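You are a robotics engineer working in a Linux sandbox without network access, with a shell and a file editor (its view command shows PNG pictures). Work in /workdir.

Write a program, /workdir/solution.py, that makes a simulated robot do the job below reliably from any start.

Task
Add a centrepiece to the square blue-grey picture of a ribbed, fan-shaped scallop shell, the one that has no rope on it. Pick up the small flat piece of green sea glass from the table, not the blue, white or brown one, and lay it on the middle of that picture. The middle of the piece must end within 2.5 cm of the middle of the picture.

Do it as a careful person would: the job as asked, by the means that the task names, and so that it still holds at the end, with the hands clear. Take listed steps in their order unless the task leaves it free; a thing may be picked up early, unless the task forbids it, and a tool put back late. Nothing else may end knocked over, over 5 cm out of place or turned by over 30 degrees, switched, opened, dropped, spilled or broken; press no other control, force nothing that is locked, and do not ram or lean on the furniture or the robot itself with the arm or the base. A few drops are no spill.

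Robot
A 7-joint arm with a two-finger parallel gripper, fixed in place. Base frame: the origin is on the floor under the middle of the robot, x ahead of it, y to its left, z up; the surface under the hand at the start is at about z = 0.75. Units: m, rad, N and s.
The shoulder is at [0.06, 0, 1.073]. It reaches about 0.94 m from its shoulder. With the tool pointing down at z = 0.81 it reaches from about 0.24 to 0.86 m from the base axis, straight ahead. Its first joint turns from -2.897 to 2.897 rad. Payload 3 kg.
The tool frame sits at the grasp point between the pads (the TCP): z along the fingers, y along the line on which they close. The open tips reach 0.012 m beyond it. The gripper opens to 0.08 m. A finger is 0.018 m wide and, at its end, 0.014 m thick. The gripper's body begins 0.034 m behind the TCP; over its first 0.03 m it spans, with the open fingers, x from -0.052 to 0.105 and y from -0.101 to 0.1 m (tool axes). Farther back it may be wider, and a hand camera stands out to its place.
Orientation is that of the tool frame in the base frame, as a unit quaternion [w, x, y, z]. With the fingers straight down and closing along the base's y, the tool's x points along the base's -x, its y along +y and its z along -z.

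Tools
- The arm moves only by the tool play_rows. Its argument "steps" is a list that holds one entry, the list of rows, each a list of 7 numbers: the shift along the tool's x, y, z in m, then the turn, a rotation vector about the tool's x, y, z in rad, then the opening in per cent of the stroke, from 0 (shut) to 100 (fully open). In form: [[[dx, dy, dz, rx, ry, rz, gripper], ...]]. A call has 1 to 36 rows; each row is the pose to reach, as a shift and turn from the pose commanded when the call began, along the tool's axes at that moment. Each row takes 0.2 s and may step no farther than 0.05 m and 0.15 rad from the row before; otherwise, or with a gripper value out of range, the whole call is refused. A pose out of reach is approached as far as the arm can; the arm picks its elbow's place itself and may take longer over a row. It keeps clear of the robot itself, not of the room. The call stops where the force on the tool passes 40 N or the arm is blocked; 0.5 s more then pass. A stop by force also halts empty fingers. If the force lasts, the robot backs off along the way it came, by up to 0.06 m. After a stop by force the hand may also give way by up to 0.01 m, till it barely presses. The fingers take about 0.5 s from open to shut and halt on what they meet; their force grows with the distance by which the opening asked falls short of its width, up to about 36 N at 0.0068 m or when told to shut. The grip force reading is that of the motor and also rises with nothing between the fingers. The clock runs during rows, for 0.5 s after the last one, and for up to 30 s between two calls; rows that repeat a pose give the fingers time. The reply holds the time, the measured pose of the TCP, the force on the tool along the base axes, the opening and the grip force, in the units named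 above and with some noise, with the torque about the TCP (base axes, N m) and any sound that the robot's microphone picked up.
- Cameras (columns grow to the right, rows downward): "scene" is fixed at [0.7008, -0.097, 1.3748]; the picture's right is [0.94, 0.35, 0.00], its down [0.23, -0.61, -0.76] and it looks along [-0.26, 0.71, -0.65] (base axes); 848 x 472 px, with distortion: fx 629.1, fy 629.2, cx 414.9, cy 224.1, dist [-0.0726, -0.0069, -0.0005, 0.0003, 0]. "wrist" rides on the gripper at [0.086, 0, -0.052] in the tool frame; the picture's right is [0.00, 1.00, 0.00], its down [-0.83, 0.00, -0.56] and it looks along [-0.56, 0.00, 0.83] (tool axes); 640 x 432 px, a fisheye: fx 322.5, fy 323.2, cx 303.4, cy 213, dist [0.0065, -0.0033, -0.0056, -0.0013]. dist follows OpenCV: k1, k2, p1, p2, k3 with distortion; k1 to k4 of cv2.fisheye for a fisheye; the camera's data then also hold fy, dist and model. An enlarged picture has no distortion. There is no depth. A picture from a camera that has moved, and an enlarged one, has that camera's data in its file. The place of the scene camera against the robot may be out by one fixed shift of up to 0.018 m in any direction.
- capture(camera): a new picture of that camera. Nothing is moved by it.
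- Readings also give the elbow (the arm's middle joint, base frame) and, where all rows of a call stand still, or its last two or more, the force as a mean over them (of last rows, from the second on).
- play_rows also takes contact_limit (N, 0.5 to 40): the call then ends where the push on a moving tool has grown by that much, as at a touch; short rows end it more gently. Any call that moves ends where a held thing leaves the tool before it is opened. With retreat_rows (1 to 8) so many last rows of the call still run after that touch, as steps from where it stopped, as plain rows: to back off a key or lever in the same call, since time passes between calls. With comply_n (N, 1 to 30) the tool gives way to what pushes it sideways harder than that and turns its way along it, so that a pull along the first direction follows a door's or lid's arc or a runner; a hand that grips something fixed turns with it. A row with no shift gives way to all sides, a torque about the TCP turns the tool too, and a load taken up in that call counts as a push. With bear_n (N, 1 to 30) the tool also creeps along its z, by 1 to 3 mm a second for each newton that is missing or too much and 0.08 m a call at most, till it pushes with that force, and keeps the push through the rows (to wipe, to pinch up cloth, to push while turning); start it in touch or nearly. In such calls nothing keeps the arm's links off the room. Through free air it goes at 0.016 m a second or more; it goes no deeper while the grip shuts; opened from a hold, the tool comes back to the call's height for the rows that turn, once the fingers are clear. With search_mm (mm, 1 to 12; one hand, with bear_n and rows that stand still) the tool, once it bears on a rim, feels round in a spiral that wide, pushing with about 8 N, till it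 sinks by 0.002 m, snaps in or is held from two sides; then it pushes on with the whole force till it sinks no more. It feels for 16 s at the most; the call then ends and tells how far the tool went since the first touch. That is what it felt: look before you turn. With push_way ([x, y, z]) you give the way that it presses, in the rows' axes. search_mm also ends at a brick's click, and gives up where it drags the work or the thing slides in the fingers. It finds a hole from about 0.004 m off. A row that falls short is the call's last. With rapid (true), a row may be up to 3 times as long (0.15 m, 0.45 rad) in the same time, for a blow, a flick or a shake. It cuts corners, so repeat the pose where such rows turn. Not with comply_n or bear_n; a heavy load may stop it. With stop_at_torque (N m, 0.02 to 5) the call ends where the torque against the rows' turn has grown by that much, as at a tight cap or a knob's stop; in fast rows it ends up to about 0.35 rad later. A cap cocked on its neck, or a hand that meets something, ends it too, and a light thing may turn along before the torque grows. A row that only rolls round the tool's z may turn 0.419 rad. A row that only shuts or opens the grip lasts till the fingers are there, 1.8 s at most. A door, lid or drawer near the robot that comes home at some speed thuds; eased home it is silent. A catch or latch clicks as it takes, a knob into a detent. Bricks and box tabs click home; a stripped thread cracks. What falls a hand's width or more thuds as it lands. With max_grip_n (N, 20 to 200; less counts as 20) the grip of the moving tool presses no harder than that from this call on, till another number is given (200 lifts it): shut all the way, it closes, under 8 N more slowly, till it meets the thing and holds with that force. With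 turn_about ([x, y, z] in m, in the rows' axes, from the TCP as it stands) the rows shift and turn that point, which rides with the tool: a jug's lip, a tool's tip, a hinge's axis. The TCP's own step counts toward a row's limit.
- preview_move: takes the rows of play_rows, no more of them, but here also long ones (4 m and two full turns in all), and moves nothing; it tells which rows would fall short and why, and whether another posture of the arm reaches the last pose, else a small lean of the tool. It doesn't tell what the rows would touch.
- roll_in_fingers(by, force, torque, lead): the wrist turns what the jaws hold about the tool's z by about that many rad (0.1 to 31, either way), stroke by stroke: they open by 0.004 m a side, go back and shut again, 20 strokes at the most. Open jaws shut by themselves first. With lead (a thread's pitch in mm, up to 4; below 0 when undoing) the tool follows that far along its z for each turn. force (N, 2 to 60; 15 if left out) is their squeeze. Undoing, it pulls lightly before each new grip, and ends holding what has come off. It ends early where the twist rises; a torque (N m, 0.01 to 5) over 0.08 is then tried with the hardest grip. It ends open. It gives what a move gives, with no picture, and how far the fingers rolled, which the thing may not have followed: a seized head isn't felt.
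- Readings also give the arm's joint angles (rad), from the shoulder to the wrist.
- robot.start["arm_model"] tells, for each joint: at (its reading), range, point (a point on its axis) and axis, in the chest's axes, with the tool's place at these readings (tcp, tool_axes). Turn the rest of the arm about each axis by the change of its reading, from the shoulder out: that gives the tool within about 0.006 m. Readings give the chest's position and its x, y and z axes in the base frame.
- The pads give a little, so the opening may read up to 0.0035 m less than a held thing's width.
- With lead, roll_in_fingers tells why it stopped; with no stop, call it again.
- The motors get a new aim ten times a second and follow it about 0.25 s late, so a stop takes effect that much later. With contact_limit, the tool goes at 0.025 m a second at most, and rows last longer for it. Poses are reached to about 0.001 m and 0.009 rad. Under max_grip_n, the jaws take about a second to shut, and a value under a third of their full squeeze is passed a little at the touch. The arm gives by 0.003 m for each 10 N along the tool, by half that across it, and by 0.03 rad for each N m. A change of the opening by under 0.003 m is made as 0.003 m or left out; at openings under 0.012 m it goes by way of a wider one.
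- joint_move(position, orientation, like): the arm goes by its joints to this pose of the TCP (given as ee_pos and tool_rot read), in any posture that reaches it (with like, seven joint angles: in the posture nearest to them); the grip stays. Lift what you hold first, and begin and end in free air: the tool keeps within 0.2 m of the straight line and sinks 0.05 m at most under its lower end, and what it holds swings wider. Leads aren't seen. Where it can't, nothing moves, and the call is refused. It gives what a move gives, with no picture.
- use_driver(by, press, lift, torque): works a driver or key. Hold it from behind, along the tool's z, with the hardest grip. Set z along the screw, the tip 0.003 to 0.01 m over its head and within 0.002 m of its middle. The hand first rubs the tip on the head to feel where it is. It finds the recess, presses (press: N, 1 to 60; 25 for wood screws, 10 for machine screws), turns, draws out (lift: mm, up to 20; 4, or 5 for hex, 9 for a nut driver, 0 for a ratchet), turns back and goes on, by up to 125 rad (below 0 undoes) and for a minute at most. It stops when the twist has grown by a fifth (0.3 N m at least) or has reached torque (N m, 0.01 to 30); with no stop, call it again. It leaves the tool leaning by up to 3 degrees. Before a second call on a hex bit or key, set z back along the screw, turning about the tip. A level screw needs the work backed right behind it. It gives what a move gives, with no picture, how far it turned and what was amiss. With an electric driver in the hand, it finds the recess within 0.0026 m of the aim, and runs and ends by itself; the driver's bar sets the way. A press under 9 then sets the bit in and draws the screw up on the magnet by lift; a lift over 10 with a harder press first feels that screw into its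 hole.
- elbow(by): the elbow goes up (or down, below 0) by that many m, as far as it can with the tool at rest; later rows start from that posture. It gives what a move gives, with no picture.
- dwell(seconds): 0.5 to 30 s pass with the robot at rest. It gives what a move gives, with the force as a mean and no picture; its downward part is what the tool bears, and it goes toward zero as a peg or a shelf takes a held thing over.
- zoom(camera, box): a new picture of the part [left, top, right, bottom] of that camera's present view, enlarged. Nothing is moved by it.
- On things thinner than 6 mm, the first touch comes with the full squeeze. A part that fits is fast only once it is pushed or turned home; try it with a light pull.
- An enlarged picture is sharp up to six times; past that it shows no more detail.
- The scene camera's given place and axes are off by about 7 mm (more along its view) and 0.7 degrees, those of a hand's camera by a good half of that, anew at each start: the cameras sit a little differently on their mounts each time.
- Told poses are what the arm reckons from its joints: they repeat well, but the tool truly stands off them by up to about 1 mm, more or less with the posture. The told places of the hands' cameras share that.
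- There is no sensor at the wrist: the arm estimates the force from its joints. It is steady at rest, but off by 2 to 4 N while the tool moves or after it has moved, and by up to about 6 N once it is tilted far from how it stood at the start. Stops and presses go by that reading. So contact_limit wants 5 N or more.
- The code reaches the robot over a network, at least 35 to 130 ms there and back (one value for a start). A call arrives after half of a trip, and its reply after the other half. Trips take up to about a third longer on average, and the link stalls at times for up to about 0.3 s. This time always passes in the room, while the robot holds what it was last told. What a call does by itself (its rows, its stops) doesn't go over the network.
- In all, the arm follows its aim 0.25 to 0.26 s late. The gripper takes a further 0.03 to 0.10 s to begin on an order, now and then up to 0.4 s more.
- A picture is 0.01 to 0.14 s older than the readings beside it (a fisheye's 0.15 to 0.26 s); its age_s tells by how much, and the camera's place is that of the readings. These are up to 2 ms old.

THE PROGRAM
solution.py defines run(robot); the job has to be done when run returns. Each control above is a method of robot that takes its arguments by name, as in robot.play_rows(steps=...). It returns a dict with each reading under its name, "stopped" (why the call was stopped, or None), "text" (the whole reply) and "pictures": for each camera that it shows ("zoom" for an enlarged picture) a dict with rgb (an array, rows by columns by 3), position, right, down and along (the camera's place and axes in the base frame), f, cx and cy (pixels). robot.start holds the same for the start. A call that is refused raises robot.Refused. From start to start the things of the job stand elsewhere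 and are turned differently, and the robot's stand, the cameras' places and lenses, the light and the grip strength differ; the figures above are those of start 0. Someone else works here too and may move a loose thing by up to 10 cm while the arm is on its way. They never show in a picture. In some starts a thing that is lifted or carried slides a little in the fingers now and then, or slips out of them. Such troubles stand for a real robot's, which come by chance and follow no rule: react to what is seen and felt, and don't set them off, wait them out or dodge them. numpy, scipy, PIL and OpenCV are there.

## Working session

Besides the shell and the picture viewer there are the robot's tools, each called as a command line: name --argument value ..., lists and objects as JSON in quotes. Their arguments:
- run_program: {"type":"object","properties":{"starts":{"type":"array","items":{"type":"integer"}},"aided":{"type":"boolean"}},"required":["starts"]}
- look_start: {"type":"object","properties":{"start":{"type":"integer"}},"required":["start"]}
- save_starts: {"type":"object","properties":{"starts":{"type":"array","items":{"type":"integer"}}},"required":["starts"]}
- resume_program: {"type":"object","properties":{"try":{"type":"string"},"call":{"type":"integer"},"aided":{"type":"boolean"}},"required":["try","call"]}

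Start 0 reads:
clock: 0.0
ee_pos: [0.3873, 0.404, 1.0084]
tool_rot: [0.0, 0.001, 1.0, 0.0]
wrist_force: [0.0, 0.0, 0.0]
wrist_torque: [0.0, 0.0, 0.0]
opening: 0.08
finger_force: 0.1
joint angles: [0.885, -0.007, 0.005, 2.25, 0.0, 0.901, 0.892]
elbow: [0.1102, 0.0619, 1.3897]
chest position: [0.0, 0.0, 1.073]
chest axes: [[1.0, -0.0004, 0.0], [0.0004, 1.0, 0.0], [0.0, 0.0, 1.0]]
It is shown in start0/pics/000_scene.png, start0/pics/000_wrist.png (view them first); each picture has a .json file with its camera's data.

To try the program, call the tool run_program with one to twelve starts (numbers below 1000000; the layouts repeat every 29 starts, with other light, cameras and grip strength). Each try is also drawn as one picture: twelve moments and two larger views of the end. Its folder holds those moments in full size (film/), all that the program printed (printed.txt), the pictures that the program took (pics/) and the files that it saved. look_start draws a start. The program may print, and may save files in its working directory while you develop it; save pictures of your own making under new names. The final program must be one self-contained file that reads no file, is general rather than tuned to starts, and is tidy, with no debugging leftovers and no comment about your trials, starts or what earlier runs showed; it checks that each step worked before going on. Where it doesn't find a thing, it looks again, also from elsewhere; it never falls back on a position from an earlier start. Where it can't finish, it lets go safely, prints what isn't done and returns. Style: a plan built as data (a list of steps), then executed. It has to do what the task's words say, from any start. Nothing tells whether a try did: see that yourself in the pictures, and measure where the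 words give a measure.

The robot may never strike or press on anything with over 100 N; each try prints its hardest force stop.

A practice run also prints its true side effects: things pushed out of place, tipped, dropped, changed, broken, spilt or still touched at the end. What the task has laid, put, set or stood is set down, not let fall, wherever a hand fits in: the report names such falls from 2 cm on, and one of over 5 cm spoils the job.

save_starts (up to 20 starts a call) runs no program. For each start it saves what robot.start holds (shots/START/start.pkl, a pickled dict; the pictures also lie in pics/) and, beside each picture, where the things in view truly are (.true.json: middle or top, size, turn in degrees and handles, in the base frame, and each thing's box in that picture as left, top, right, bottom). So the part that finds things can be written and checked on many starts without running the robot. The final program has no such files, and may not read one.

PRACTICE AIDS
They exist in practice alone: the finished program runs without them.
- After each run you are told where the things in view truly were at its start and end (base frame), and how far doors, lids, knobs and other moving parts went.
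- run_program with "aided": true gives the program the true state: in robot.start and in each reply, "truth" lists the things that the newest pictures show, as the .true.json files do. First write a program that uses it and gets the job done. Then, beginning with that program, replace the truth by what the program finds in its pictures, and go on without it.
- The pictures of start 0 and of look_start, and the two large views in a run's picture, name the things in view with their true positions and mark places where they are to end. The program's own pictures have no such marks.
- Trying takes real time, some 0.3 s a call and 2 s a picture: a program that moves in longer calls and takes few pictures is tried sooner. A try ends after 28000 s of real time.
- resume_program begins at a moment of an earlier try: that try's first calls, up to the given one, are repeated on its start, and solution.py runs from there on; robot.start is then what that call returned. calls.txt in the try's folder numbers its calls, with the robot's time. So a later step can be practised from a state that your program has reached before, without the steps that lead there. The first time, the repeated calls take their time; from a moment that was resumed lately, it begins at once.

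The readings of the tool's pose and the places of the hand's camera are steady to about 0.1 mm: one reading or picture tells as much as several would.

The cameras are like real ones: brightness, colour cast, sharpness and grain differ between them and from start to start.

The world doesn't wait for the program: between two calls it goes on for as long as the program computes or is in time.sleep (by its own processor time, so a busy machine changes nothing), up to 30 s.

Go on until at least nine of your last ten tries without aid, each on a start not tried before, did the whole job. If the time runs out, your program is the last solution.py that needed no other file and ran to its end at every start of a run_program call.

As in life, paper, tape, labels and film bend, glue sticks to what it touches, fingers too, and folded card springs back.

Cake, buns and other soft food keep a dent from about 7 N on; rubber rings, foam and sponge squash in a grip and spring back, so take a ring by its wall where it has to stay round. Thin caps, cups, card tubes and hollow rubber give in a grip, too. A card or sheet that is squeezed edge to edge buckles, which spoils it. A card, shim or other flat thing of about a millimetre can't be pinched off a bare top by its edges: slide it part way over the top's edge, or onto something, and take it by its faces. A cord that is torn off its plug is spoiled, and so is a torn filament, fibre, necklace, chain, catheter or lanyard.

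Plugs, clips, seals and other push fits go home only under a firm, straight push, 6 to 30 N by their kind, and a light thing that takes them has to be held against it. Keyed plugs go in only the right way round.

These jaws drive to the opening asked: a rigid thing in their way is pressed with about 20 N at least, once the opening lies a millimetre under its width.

```bash
cd /workdir; ls -laR . | head -50; cat start0/pics/*.json; nproc; python3 -c "import cv2, scipy, numpy; print(cv2.__version__, scipy.__version__, numpy.__version__)"; pip list 2>/dev/null
```

```text
.:
total 16
drwxr-xr-x  4 agent agent 4096 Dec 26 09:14 .
drwxr-xr-x 22 root  root  4096 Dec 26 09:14 ..
drwxr-xr-x  2 agent agent 4096 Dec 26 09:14 pics
drwxr-xr-x  3 agent agent 4096 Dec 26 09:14 start0

./pics:
total 8
drwxr-xr-x 2 agent agent 4096 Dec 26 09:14 .
drwxr-xr-x 4 agent agent 4096 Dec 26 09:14 ..

./start0:
total 12
drwxr-xr-x 3 agent agent 4096 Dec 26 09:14 .
drwxr-xr-x 4 agent agent 4096 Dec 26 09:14 ..
drwxr-xr-x 2 agent agent 4096 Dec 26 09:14 pics

./start0/pics:
total 936
drwxr-xr-x 2 agent agent   4096 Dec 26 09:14 .
drwxr-xr-x 3 agent agent   4096 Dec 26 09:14 ..
-rw-r--r-- 1 agent agent    276 Jan  1  1970 000_scene.json
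-rw-r--r-- 1 agent agent 563371 Jan  1  1970 000_scene.png
-rw-r--r-- 1 agent agent    273 Jan  1  1970 000_wrist.json
-rw-r--r-- 1 agent agent 375694 Jan  1  1970 000_wrist.png
{"position": [0.7008, -0.097, 1.3748], "right": [0.9377, 0.3475, 0.0], "down": [0.2252, -0.6076, -0.7616], "along": [-0.2646, 0.7142, -0.648], "f": 629.1, "cx": 414.9, "cy": 224.1, "fy": 629.2, "dist": [-0.0726, -0.0069, -0.0005, 0.0003, 0], "model": "radial", "age_s": 0.075}{"position": [0.3009, 0.4042, 1.0607], "right": [0.0018, 1.0, 0.0014], "down": [0.8266, -0.0023, 0.5627], "along": [0.5627, 0.0001, -0.8266], "f": 322.5, "cx": 303.4, "cy": 213.0, "fy": 323.2, "dist": [0.0065, -0.0033, -0.0056, -0.0013], "model": "fisheye", "age_s": 0.242}2
4.12.0 1.16.1 2.3.5
```

View /workdir/start0/pics/000_scene.png

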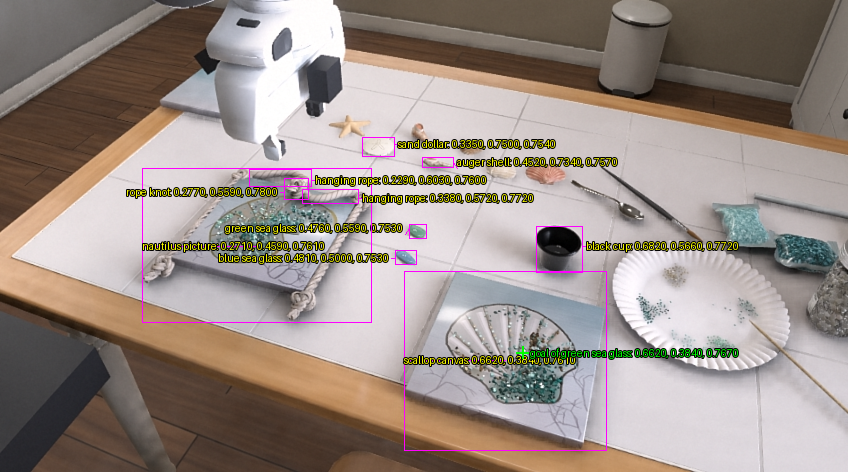

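View /workdir/start0/pics/000_wrist.png

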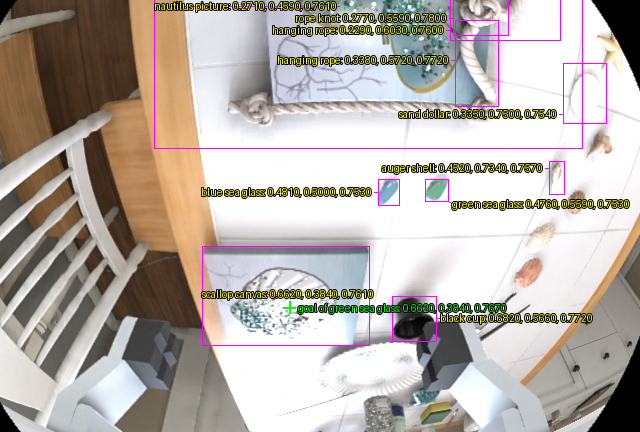

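save_starts --starts '[0,1,2,3,4,5,6,7,8,9,10,11,12,13,14,15,16,17,18,19]'

```text
shots/0: start.pkl, pics/000_scene.true.json, pics/000_wrist.true.json
shots/1: start.pkl, pics/000_scene.true.json, pics/000_wrist.true.json
shots/2: start.pkl, pics/000_scene.true.json, pics/000_wrist.true.json
shots/3: start.pkl, pics/000_scene.true.json, pics/000_wrist.true.json
shots/4: start.pkl, pics/000_scene.true.json, pics/000_wrist.true.json
shots/5: start.pkl, pics/000_scene.true.json, pics/000_wrist.true.json
shots/6: start.pkl, pics/000_scene.true.json, pics/000_wrist.true.json
shots/7: start.pkl, pics/000_scene.true.json, pics/000_wrist.true.json
shots/8: start.pkl, pics/000_scene.true.json, pics/000_wrist.true.json
shots/9: start.pkl, pics/000_scene.true.json, pics/000_wrist.true.json
shots/10: start.pkl, pics/000_scene.true.json, pics/000_wrist.true.json
shots/11: start.pkl, pics/000_scene.true.json, pics/000_wrist.true.json
shots/12: start.pkl, pics/000_scene.true.json, pics/000_wrist.true.json
shots/13: start.pkl, pics/000_scene.true.json, pics/000_wrist.true.json
shots/14: start.pkl, pics/000_scene.true.json, pics/000_wrist.true.json
shots/15: start.pkl, pics/000_scene.true.json, pics/000_wrist.true.json
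shots/16: start.pkl, pics/000_scene.true.json, pics/000_wrist.true.json
shots/17: start.pkl, pics/000_scene.true.json, pics/000_wrist.true.json
shots/18: start.pkl, pics/000_scene.true.json, pics/000_wrist.true.json
shots/19: start.pkl, pics/000_scene.true.json, pics/000_wrist.true.json
```

```bash
cd /workdir; ls -R shots/0; cat shots/0/pics/000_scene.true.json; echo; cat shots/0/pics/000_wrist.true.json; python3 -c "
import pickle
s=pickle.load(open('shots/0/start.pkl','rb'))
for k,v in s.items():
    if k=='pictures':
        for c,p in v.items():
            print(c,{a:(b if a!='rgb' else b.shape) for a,b in p.items()})
    else: print(k,v)
"
```

```text
shots/0:
pics
start.pkl

shots/0/pics:
000_scene.json
000_scene.png
000_scene.true.json
000_wrist.json
000_wrist.png
000_wrist.true.json
{"time_s": 0.0, "things": [{"name": "green sea glass", "centre": [0.476, 0.559, 0.753], "size": [0.031, 0.022, 0.006], "yaw": 137.0, "tilt": 0, "foot_top_z": [0.75, 0.756], "box": [409, 224, 426, 238]}, {"name": "scallop canvas", "top": [0.662, 0.384, 0.767], "size": [0.174, 0.174], "yaw": -180.0}, {"name": "nautilus picture", "centre": [0.271, 0.459, 0.761], "size": [0.251, 0.271, 0.024], "yaw": -177.0, "tilt": 0, "foot_top_z": [0.749, 0.773], "box": [142, 168, 371, 322]}, {"name": "blue sea glass", "centre": [0.481, 0.5, 0.753], "size": [0.033, 0.021, 0.006], "yaw": 180.0, "tilt": 0, "foot_top_z": [0.75, 0.756], "box": [395, 250, 416, 264]}, {"name": "hanging rope", "centre": [0.338, 0.572, 0.772], "corners": [[0.3, 0.551, 0.776], [0.374, 0.599, 0.759], [0.37, 0.6, 0.758], [0.293, 0.556, 0.777]], "top_z": 0.778, "box": [302, 189, 358, 203]}, {"name": "rope knot", "centre": [0.277, 0.559, 0.78], "size": [0.031, 0.034, 0.025], "yaw": 180.0, "tilt": 3, "foot_top_z": [0.767, 0.793],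 "box": [284, 178, 308, 199]}, {"name": "hanging rope", "centre": [0.229, 0.603, 0.76], "corners": [[0.274, 0.576, 0.775], [0.273, 0.599, 0.765], [0.163, 0.591, 0.758], [0.163, 0.591, 0.758]], "top_z": 0.775, "box": [249, 169, 311, 186]}, {"name": "scallop canvas", "centre": [0.662, 0.384, 0.761], "size": [0.204, 0.204, 0.021], "yaw": -180.0, "tilt": 0, "foot_top_z": [0.75, 0.771], "box": [404, 271, 606, 450]}, {"name": "black cup", "centre": [0.682, 0.566, 0.772], "size": [0.056, 0.056, 0.044], "yaw": 180.0, "tilt": 0, "foot_top_z": [0.75, 0.794], "box": [536, 226, 582, 272]}, {"name": "auger shell", "centre": [0.452, 0.734, 0.757], "size": [0.055, 0.015, 0.014], "yaw": -160.0, "tilt": 0, "foot_top_z": [0.75, 0.764], "box": [422, 157, 453, 167]}, {"name": "sand dollar", "centre": [0.335, 0.75, 0.754], "size": [0.058, 0.057, 0.008], "yaw": 180.0, "tilt": 0, "foot_top_z": [0.75, 0.758], "box": [362, 137, 394, 156]}]}
{"time_s": 0.0, "things": [{"name": "green sea glass", "centre": [0.476, 0.559, 0.753], "size": [0.031, 0.022, 0.006], "yaw": 137.0, "tilt": 0, "foot_top_z": [0.75, 0.756], "box": [425, 179, 448, 201]}, {"name": "scallop canvas", "top": [0.662, 0.384, 0.767], "size": [0.174, 0.174], "yaw": -180.0}, {"name": "nautilus picture", "centre": [0.271, 0.459, 0.761], "size": [0.251, 0.271, 0.024], "yaw": -177.0, "tilt": 0, "foot_top_z": [0.749, 0.773], "box": [154, -130, 582, 148]}, {"name": "blue sea glass", "centre": [0.481, 0.5, 0.753], "size": [0.033, 0.021, 0.006], "yaw": 180.0, "tilt": 0, "foot_top_z": [0.75, 0.756], "box": [378, 179, 399, 205]}, {"name": "hanging rope", "centre": [0.338, 0.572, 0.772], "corners": [[0.3, 0.551, 0.776], [0.374, 0.599, 0.759], [0.37, 0.6, 0.758], [0.293, 0.556, 0.777]], "top_z": 0.778, "box": [455, 20, 498, 106]}, {"name": "rope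 knot", "centre": [0.277, 0.559, 0.78], "size": [0.031, 0.034, 0.025], "yaw": 180.0, "tilt": 3, "foot_top_z": [0.767, 0.793], "box": [453, -16, 508, 35]}, {"name": "hanging rope", "centre": [0.229, 0.603, 0.76], "corners": [[0.274, 0.576, 0.775], [0.273, 0.599, 0.765], [0.163, 0.591, 0.758], [0.163, 0.591, 0.758]], "top_z": 0.775, "box": [450, -105, 560, 40]}, {"name": "scallop canvas", "centre": [0.662, 0.384, 0.761], "size": [0.204, 0.204, 0.021], "yaw": -180.0, "tilt": 0, "foot_top_z": [0.75, 0.771], "box": [202, 246, 369, 345]}, {"name": "black cup", "centre": [0.682, 0.566, 0.772], "size": [0.056, 0.056, 0.044], "yaw": 180.0, "tilt": 0, "foot_top_z": [0.75, 0.794], "box": [392, 296, 436, 341]}, {"name": "auger shell", "centre": [0.452, 0.734, 0.757], "size": [0.055, 0.015, 0.014], "yaw": -160.0, "tilt": 0, "foot_top_z": [0.75, 0.764], "box": [549, 161, 564, 194]}, {"name": "sand dollar", "centre": [0.335, 0.75, 0.754], "size": [0.058, 0.057, 0.008], "yaw": 180.0, "tilt": 0, "foot_top_z": [0.75, 0.758], "box": [563, 63, 606, 123]}]}stopped None
text clock: 0.0
ee_pos: [0.3873, 0.404, 1.0084]
tool_rot: [0.0, 0.001, 1.0, 0.0]
wrist_force: [0.0, 0.0, 0.0]
wrist_torque: [0.0, 0.0, 0.0]
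opening: 0.08
finger_force: 0.1
joint angles: [0.885, -0.007, 0.005, 2.25, 0.0, 0.901, 0.892]
elbow: [0.1102, 0.0619, 1.3897]
chest position: [0.0, 0.0, 1.073]
chest axes: [[1.0, -0.0004, 0.0], [0.0004, 1.0, 0.0], [0.0, 0.0, 1.0]]
clock 0.0
ee_pos [0.3873, 0.404, 1.0084]
tool_rot [0.0, 0.001, 1.0, 0.0]
wrist_force [0.0, 0.0, 0.0]
wrist_torque [0.0, 0.0, 0.0]
opening 0.08
finger_force 0.1
joint angles [0.885, -0.007, 0.005, 2.25, 0.0, 0.901, 0.892]
elbow [0.1102, 0.0619, 1.3897]
chest position [0.0, 0.0, 1.073]
chest axes [[1.0, -0.0004, 0.0], [0.0004, 1.0, 0.0], [0.0, 0.0, 1.0]]
scene {'position': array([ 0.7008, -0.097 ,  1.3748]), 'right': array([0.9377, 0.3475, 0.    ]), 'down': array([ 0.2252, -0.6076, -0.7616]), 'along': array([-0.2646,  0.7142, -0.648 ]), 'f': 629.1, 'cx': 414.9, 'cy': 224.1, 'fy': 629.2, 'dist': array([-0.0726, -0.0069, -0.0005,  0.0003,  0.    ]), 'model': 'radial', 'age_s': 0.075, 'rgb': (472, 848, 3)}
wrist {'position': array([0.3009, 0.4042, 1.0607]), 'right': array([0.0018, 1.    , 0.0014]), 'down': array([ 0.8266, -0.0023,  0.5627]), 'along': array([ 5.627e-01,  1.000e-04, -8.266e-01]), 'f': 322.5, 'cx': 303.4, 'cy': 213.0, 'fy': 323.2, 'dist': array([ 0.0065, -0.0033, -0.0056, -0.0013]), 'model': 'fisheye', 'age_s': 0.242, 'rgb': (432, 640, 3)}
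arm_model {'at': [0.88471, -0.00768, 0.00576, 2.24955, -0.00017, 0.89989, 0.89134], 'range': [[-2.86234, 2.86234], [-1.72788, 1.72788], [-2.86234, 2.86234], [0.10472, 3.03687], [-2.86234, 2.86234], [-0.57596, 3.12414], [-3.64774, 2.07694]], 'point': [[0.06, 0.0, 0.0], [0.06, 0.0, 0.0], [0.0585, -0.0019, 0.316], [0.1104, 0.0622, 0.3166], [0.3318, 0.3359, 0.1425], [0.3318, 0.3359, 0.1425], [0.3871, 0.4043, 0.0354]], 'axis': [[0.0, 0.0, 1.0], [-0.7738, 0.6335, 0.0], [-0.0049, -0.006, 1.0], [-0.7774, 0.629, 0.0], [0.4927, 0.6088, -0.6218], [-0.7774, 0.629, -0.0001], [0.0, -0.0002, -1.0]], 'slides': [False, False, False, False, False, False, False], 'tcp': [0.3871, 0.4043, -0.0646], 'tool_axes': [[-1.0, 0.0007, 0.0], [0.0007, 1.0, -0.0002], [0.0, -0.0002, -1.0]]}
```

```bash
cd /workdir; mkdir -p dev; cat > dev/sheet.py <<'E'
import pickle,sys,cv2,numpy as np
def sheet(ims,cols,path,w=None):
    if w: ims=[cv2.resize(i,(w,int(i.shape[0]*w/i.shape[1])),interpolation=cv2.INTER_AREA) for i in ims]
    H=max(i.shape[0] for i in ims);W=max(i.shape[1] for i in ims)
    rows=(len(ims)+cols-1)//cols
    o=np.zeros((rows*H,cols*W,3),np.uint8)
    for k,i in enumerate(ims):
        o[k//cols*H:k//cols*H+i.shape[0],k%cols*W:k%cols*W+i.shape[1]]=i
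    cv2.imwrite(path,o[...,::-1])
if __name__=='__main__':
    for cam in ['scene','wrist']:
        for g in range(0,20,6):
            ims=[]
            for n in range(g,min(g+6,20)):
                s=pickle.load(open(f'shots/{n}/start.pkl','rb'))
                im=np.array(s['pictures'][cam]['rgb']).copy()
                cv2.putText(im,str(n),(10,30),0,1,(255,0,0),2)
                ims.append(im)
            sheet(ims,2 if cam=='scene' else 3,f'dev/{cam}_{g}.png')
E
python3 dev/sheet.py
```

```text
(no output)
```

View /workdir/dev/scene_0.png

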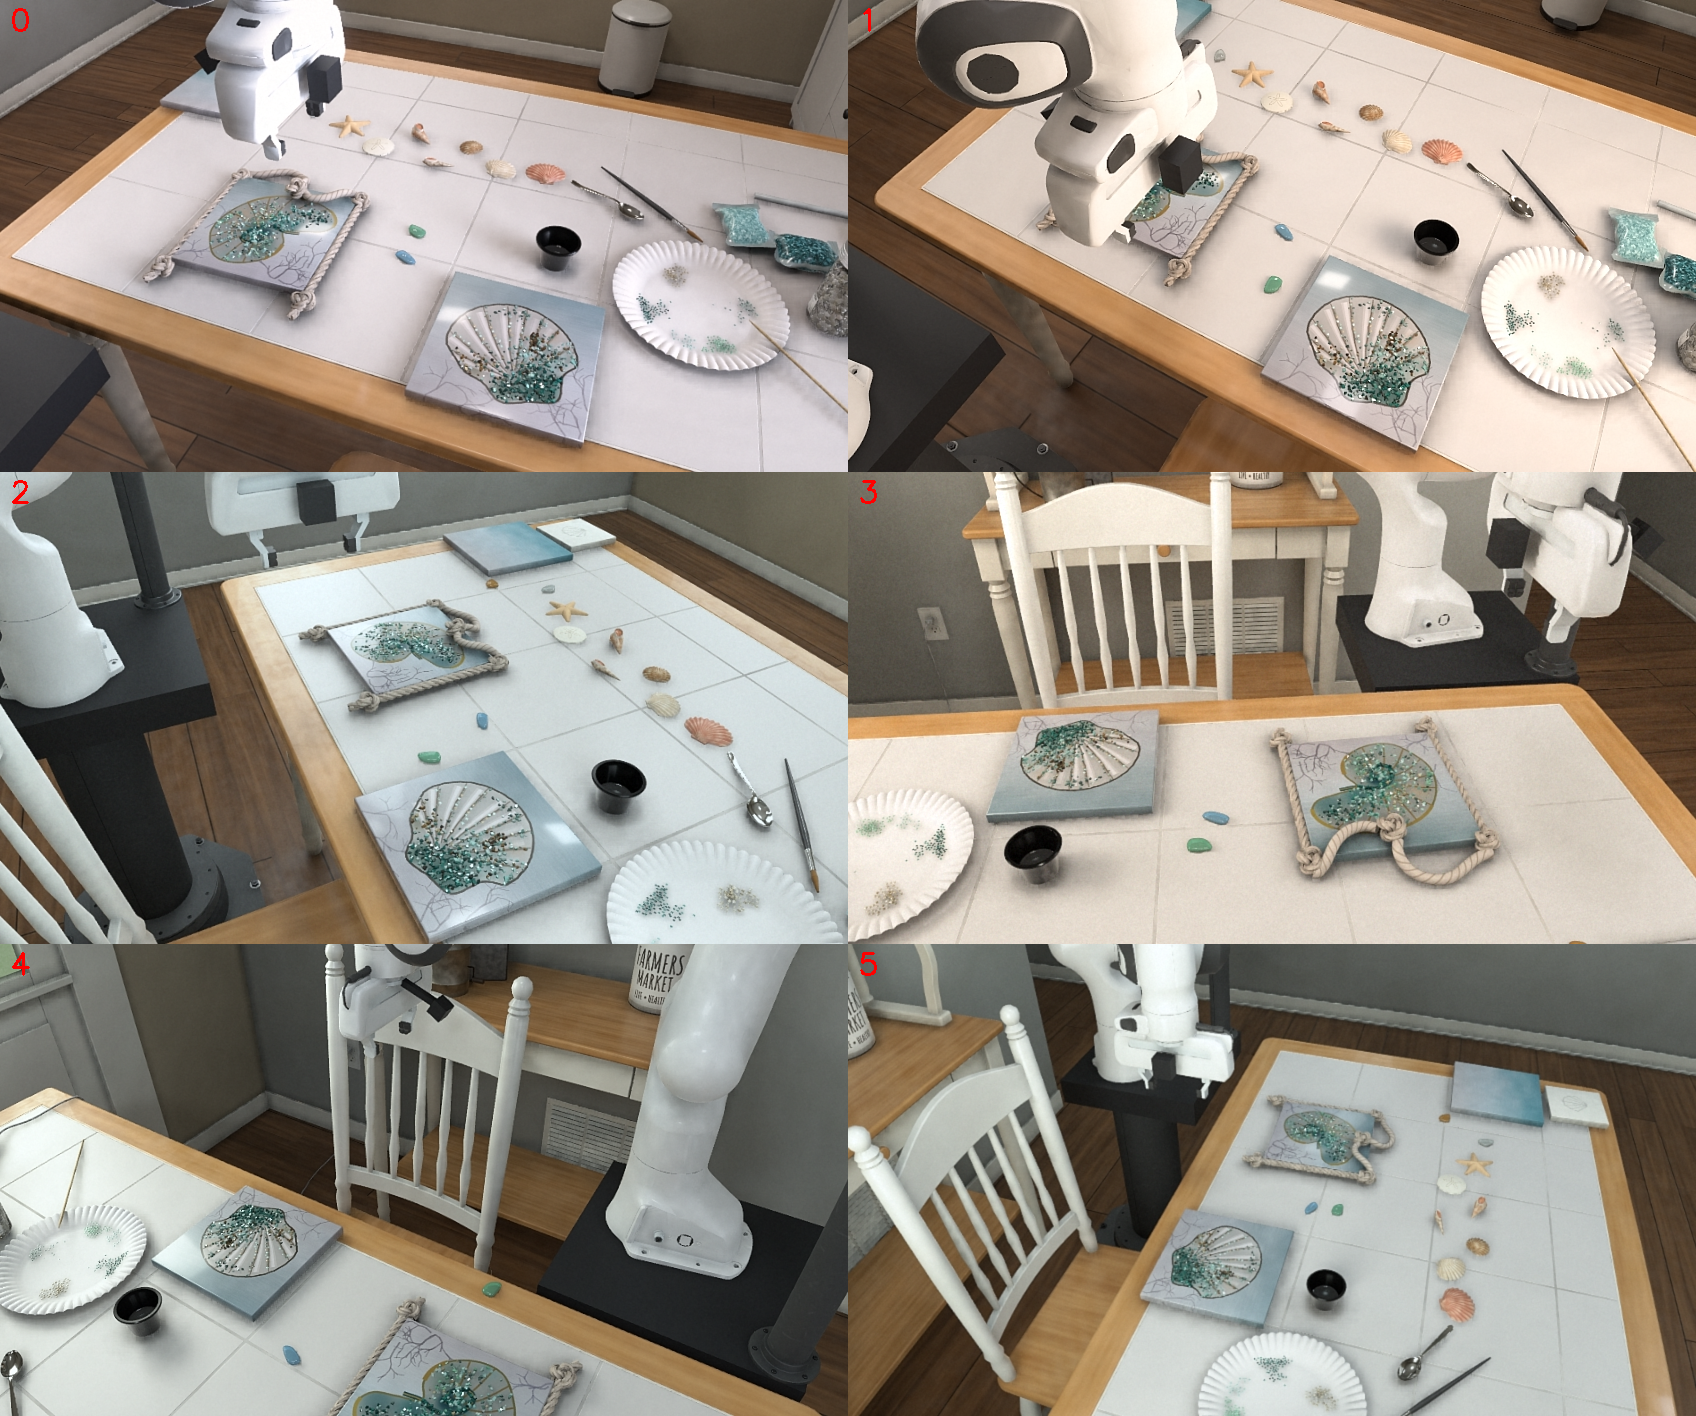

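View /workdir/dev/scene_6.png

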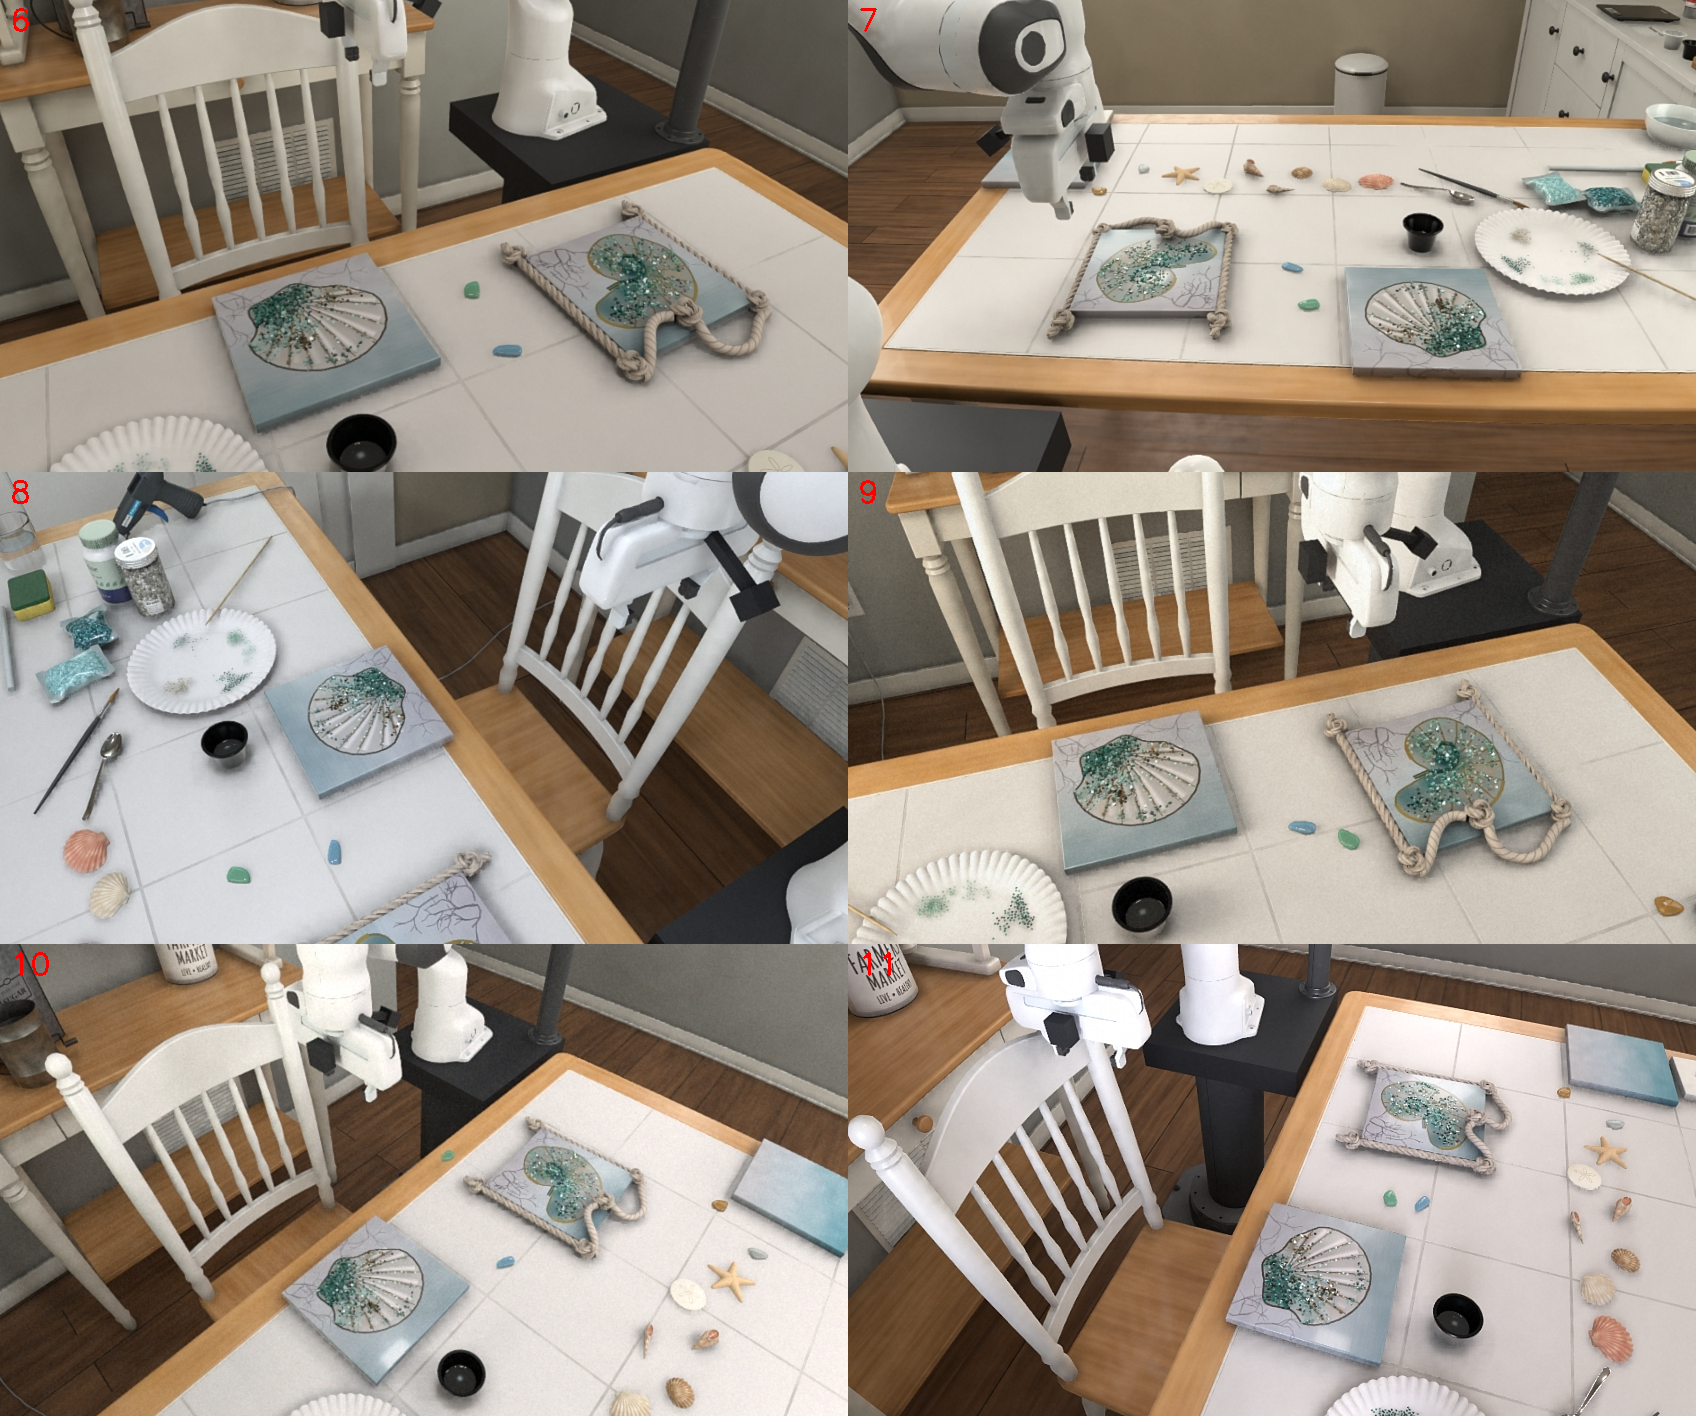

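View /workdir/dev/wrist_0.png

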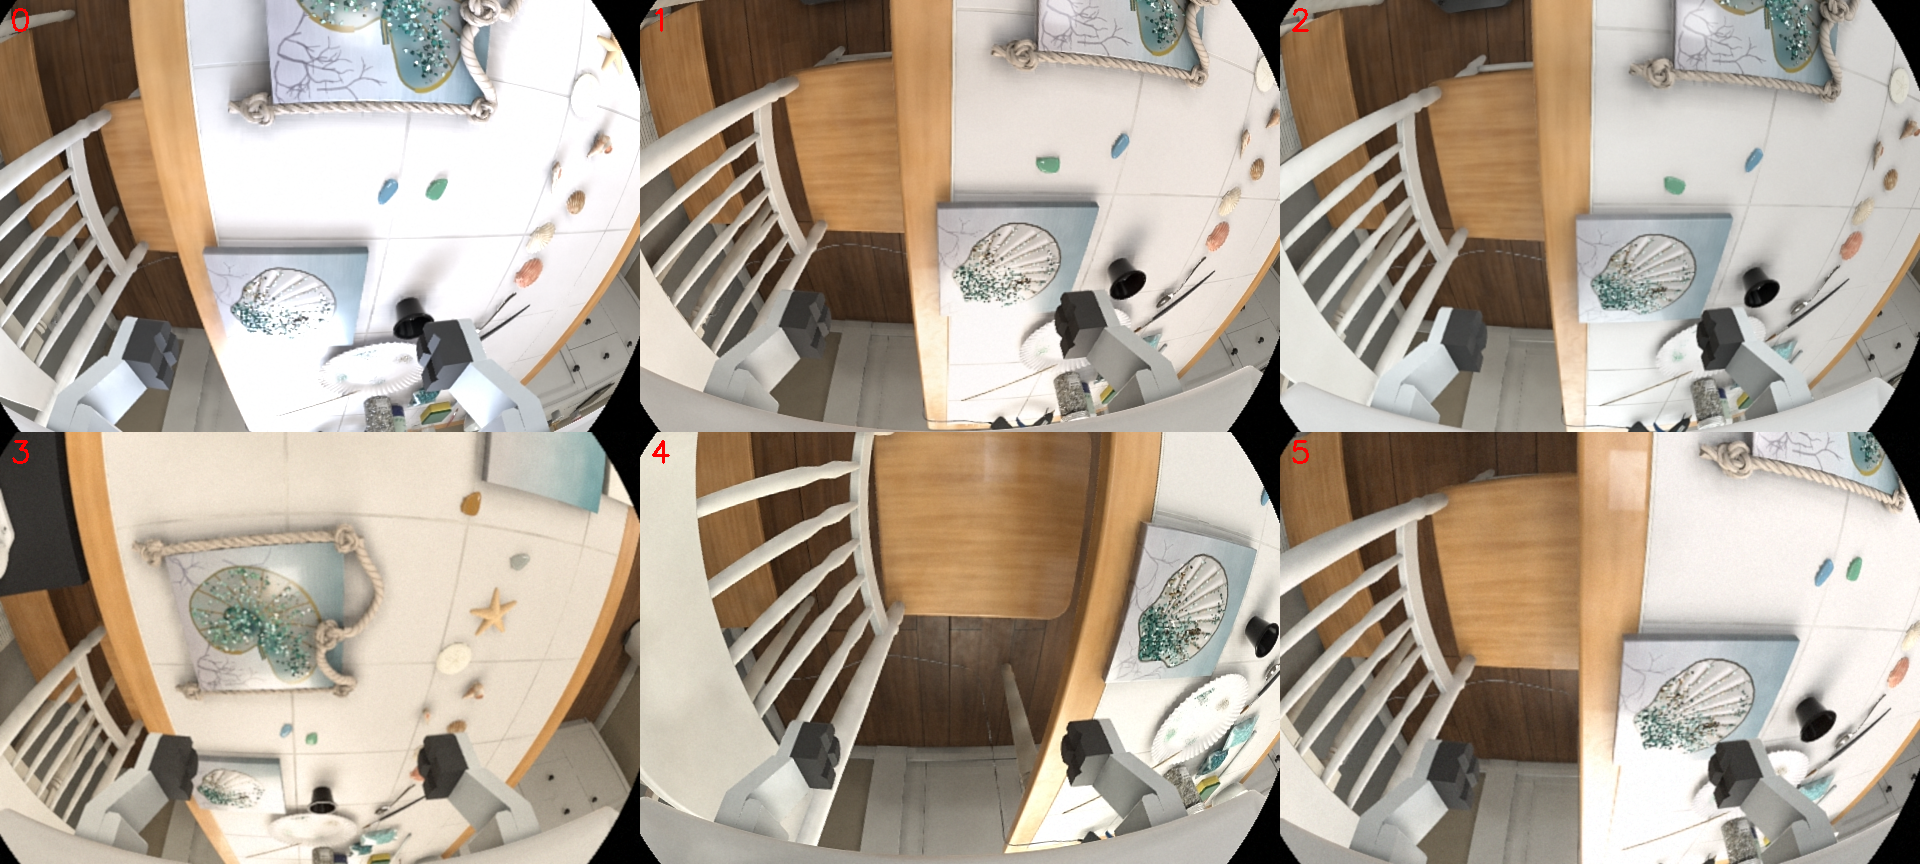

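```bash
cd /workdir; cat > dev/tab.py <<'E'
import pickle,json,glob,numpy as np,sys
from scipy.spatial.transform import Rotation as R
np.set_printoptions(precision=3,suppress=True,linewidth=200)
ns=sorted(int(p.split('/')[1]) for p in glob.glob('shots/*/start.pkl'))
for n in ns:
    s=pickle.load(open(f'shots/{n}/start.pkl','rb'))
    th={}
    for c in ['scene','wrist']:
        for t in json.load(open(f'shots/{n}/pics/000_{c}.true.json'))['things']:
            if 'centre' in t: th[t['name']]=t
    q=s['tool_rot'];Rt=R.from_quat([q[1],q[2],q[3],q[0]]).as_matrix()
    w=s['pictures']['wrist']
    g=th['green sea glass'];c=th['scallop canvas'];b=th.get('blue sea glass');na=th.get('nautilus picture')
    print(n,'ee',s['ee_pos'],np.round(q,2),'chest',s['chest position'],'G',g['centre'],g['yaw'],g['size'],'C',c['centre'],c['yaw'],'B',b and b['centre'][:2],'N',na and (na['centre'][:2],na['yaw']))
    print('     cam',Rt.T@(w['position']-s['ee_pos']),Rt.T@w['along'],Rt.T@w['right'],w['f'],w['rgb'].shape,w['model'],'|',s['pictures']['scene']['position'],s['pictures']['scene']['f'],s['pictures']['scene']['rgb'].shape)
E
python3 dev/tab.py
```

```text
0 ee [0.3873, 0.404, 1.0084] [0. 0. 1. 0.] chest [0.0, 0.0, 1.073] G [0.476, 0.559, 0.753] 137.0 [0.031, 0.022, 0.006] C [0.662, 0.384, 0.761] -180.0 B [0.481, 0.5] N ([0.271, 0.459], -177.0)
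     cam [ 0.086  0.    -0.052] [-0.563  0.001  0.827] [ 0.     1.    -0.001] 322.5 (432, 640, 3) fisheye | [ 0.701 -0.097  1.375] 629.1 (472, 848, 3)
1 ee [0.386, 0.3389, 1.021] [0. 0. 1. 0.] chest [-0.0, -0.0, 1.0729] G [0.459, 0.46, 0.753] -112.0 [0.031, 0.022, 0.006] C [0.612, 0.434, 0.761] -180.0 B [0.431, 0.55] N ([0.221, 0.509], -177.0)
     cam [ 0.086 -0.    -0.052] [-0.563 -0.     0.827] [-0.001  1.    -0.   ] 322.5 (432, 640, 3) fisheye | [0.671 0.019 1.481] 629.1 (472, 848, 3)
2 ee [0.3813, 0.3438, 1.0265] [0. 0. 1. 0.] chest [-0.0002, -0.0001, 1.0729] G [0.468, 0.45, 0.753] -134.0 [0.031, 0.022, 0.006] C [0.612, 0.435, 0.761] -180.0 B [0.431, 0.55] N ([0.221, 0.509], -177.0)
     cam [ 0.087  0.    -0.052] [-0.564  0.001  0.826] [ 0.001  1.    -0.   ] 322.5 (432, 640, 3) fisheye | [1.032 0.18  1.304] 629.1 (472, 848, 3)Traceback (most recent call last):
  File "/workdir/dev/tab.py", line 13, in <module>
    g=th['green sea glass'];c=th['scallop canvas'];b=th.get('blue sea glass');na=th.get('nautilus picture')
                              ~~^^^^^^^^^^^^^^^^^^
KeyError: 'scallop canvas'
```

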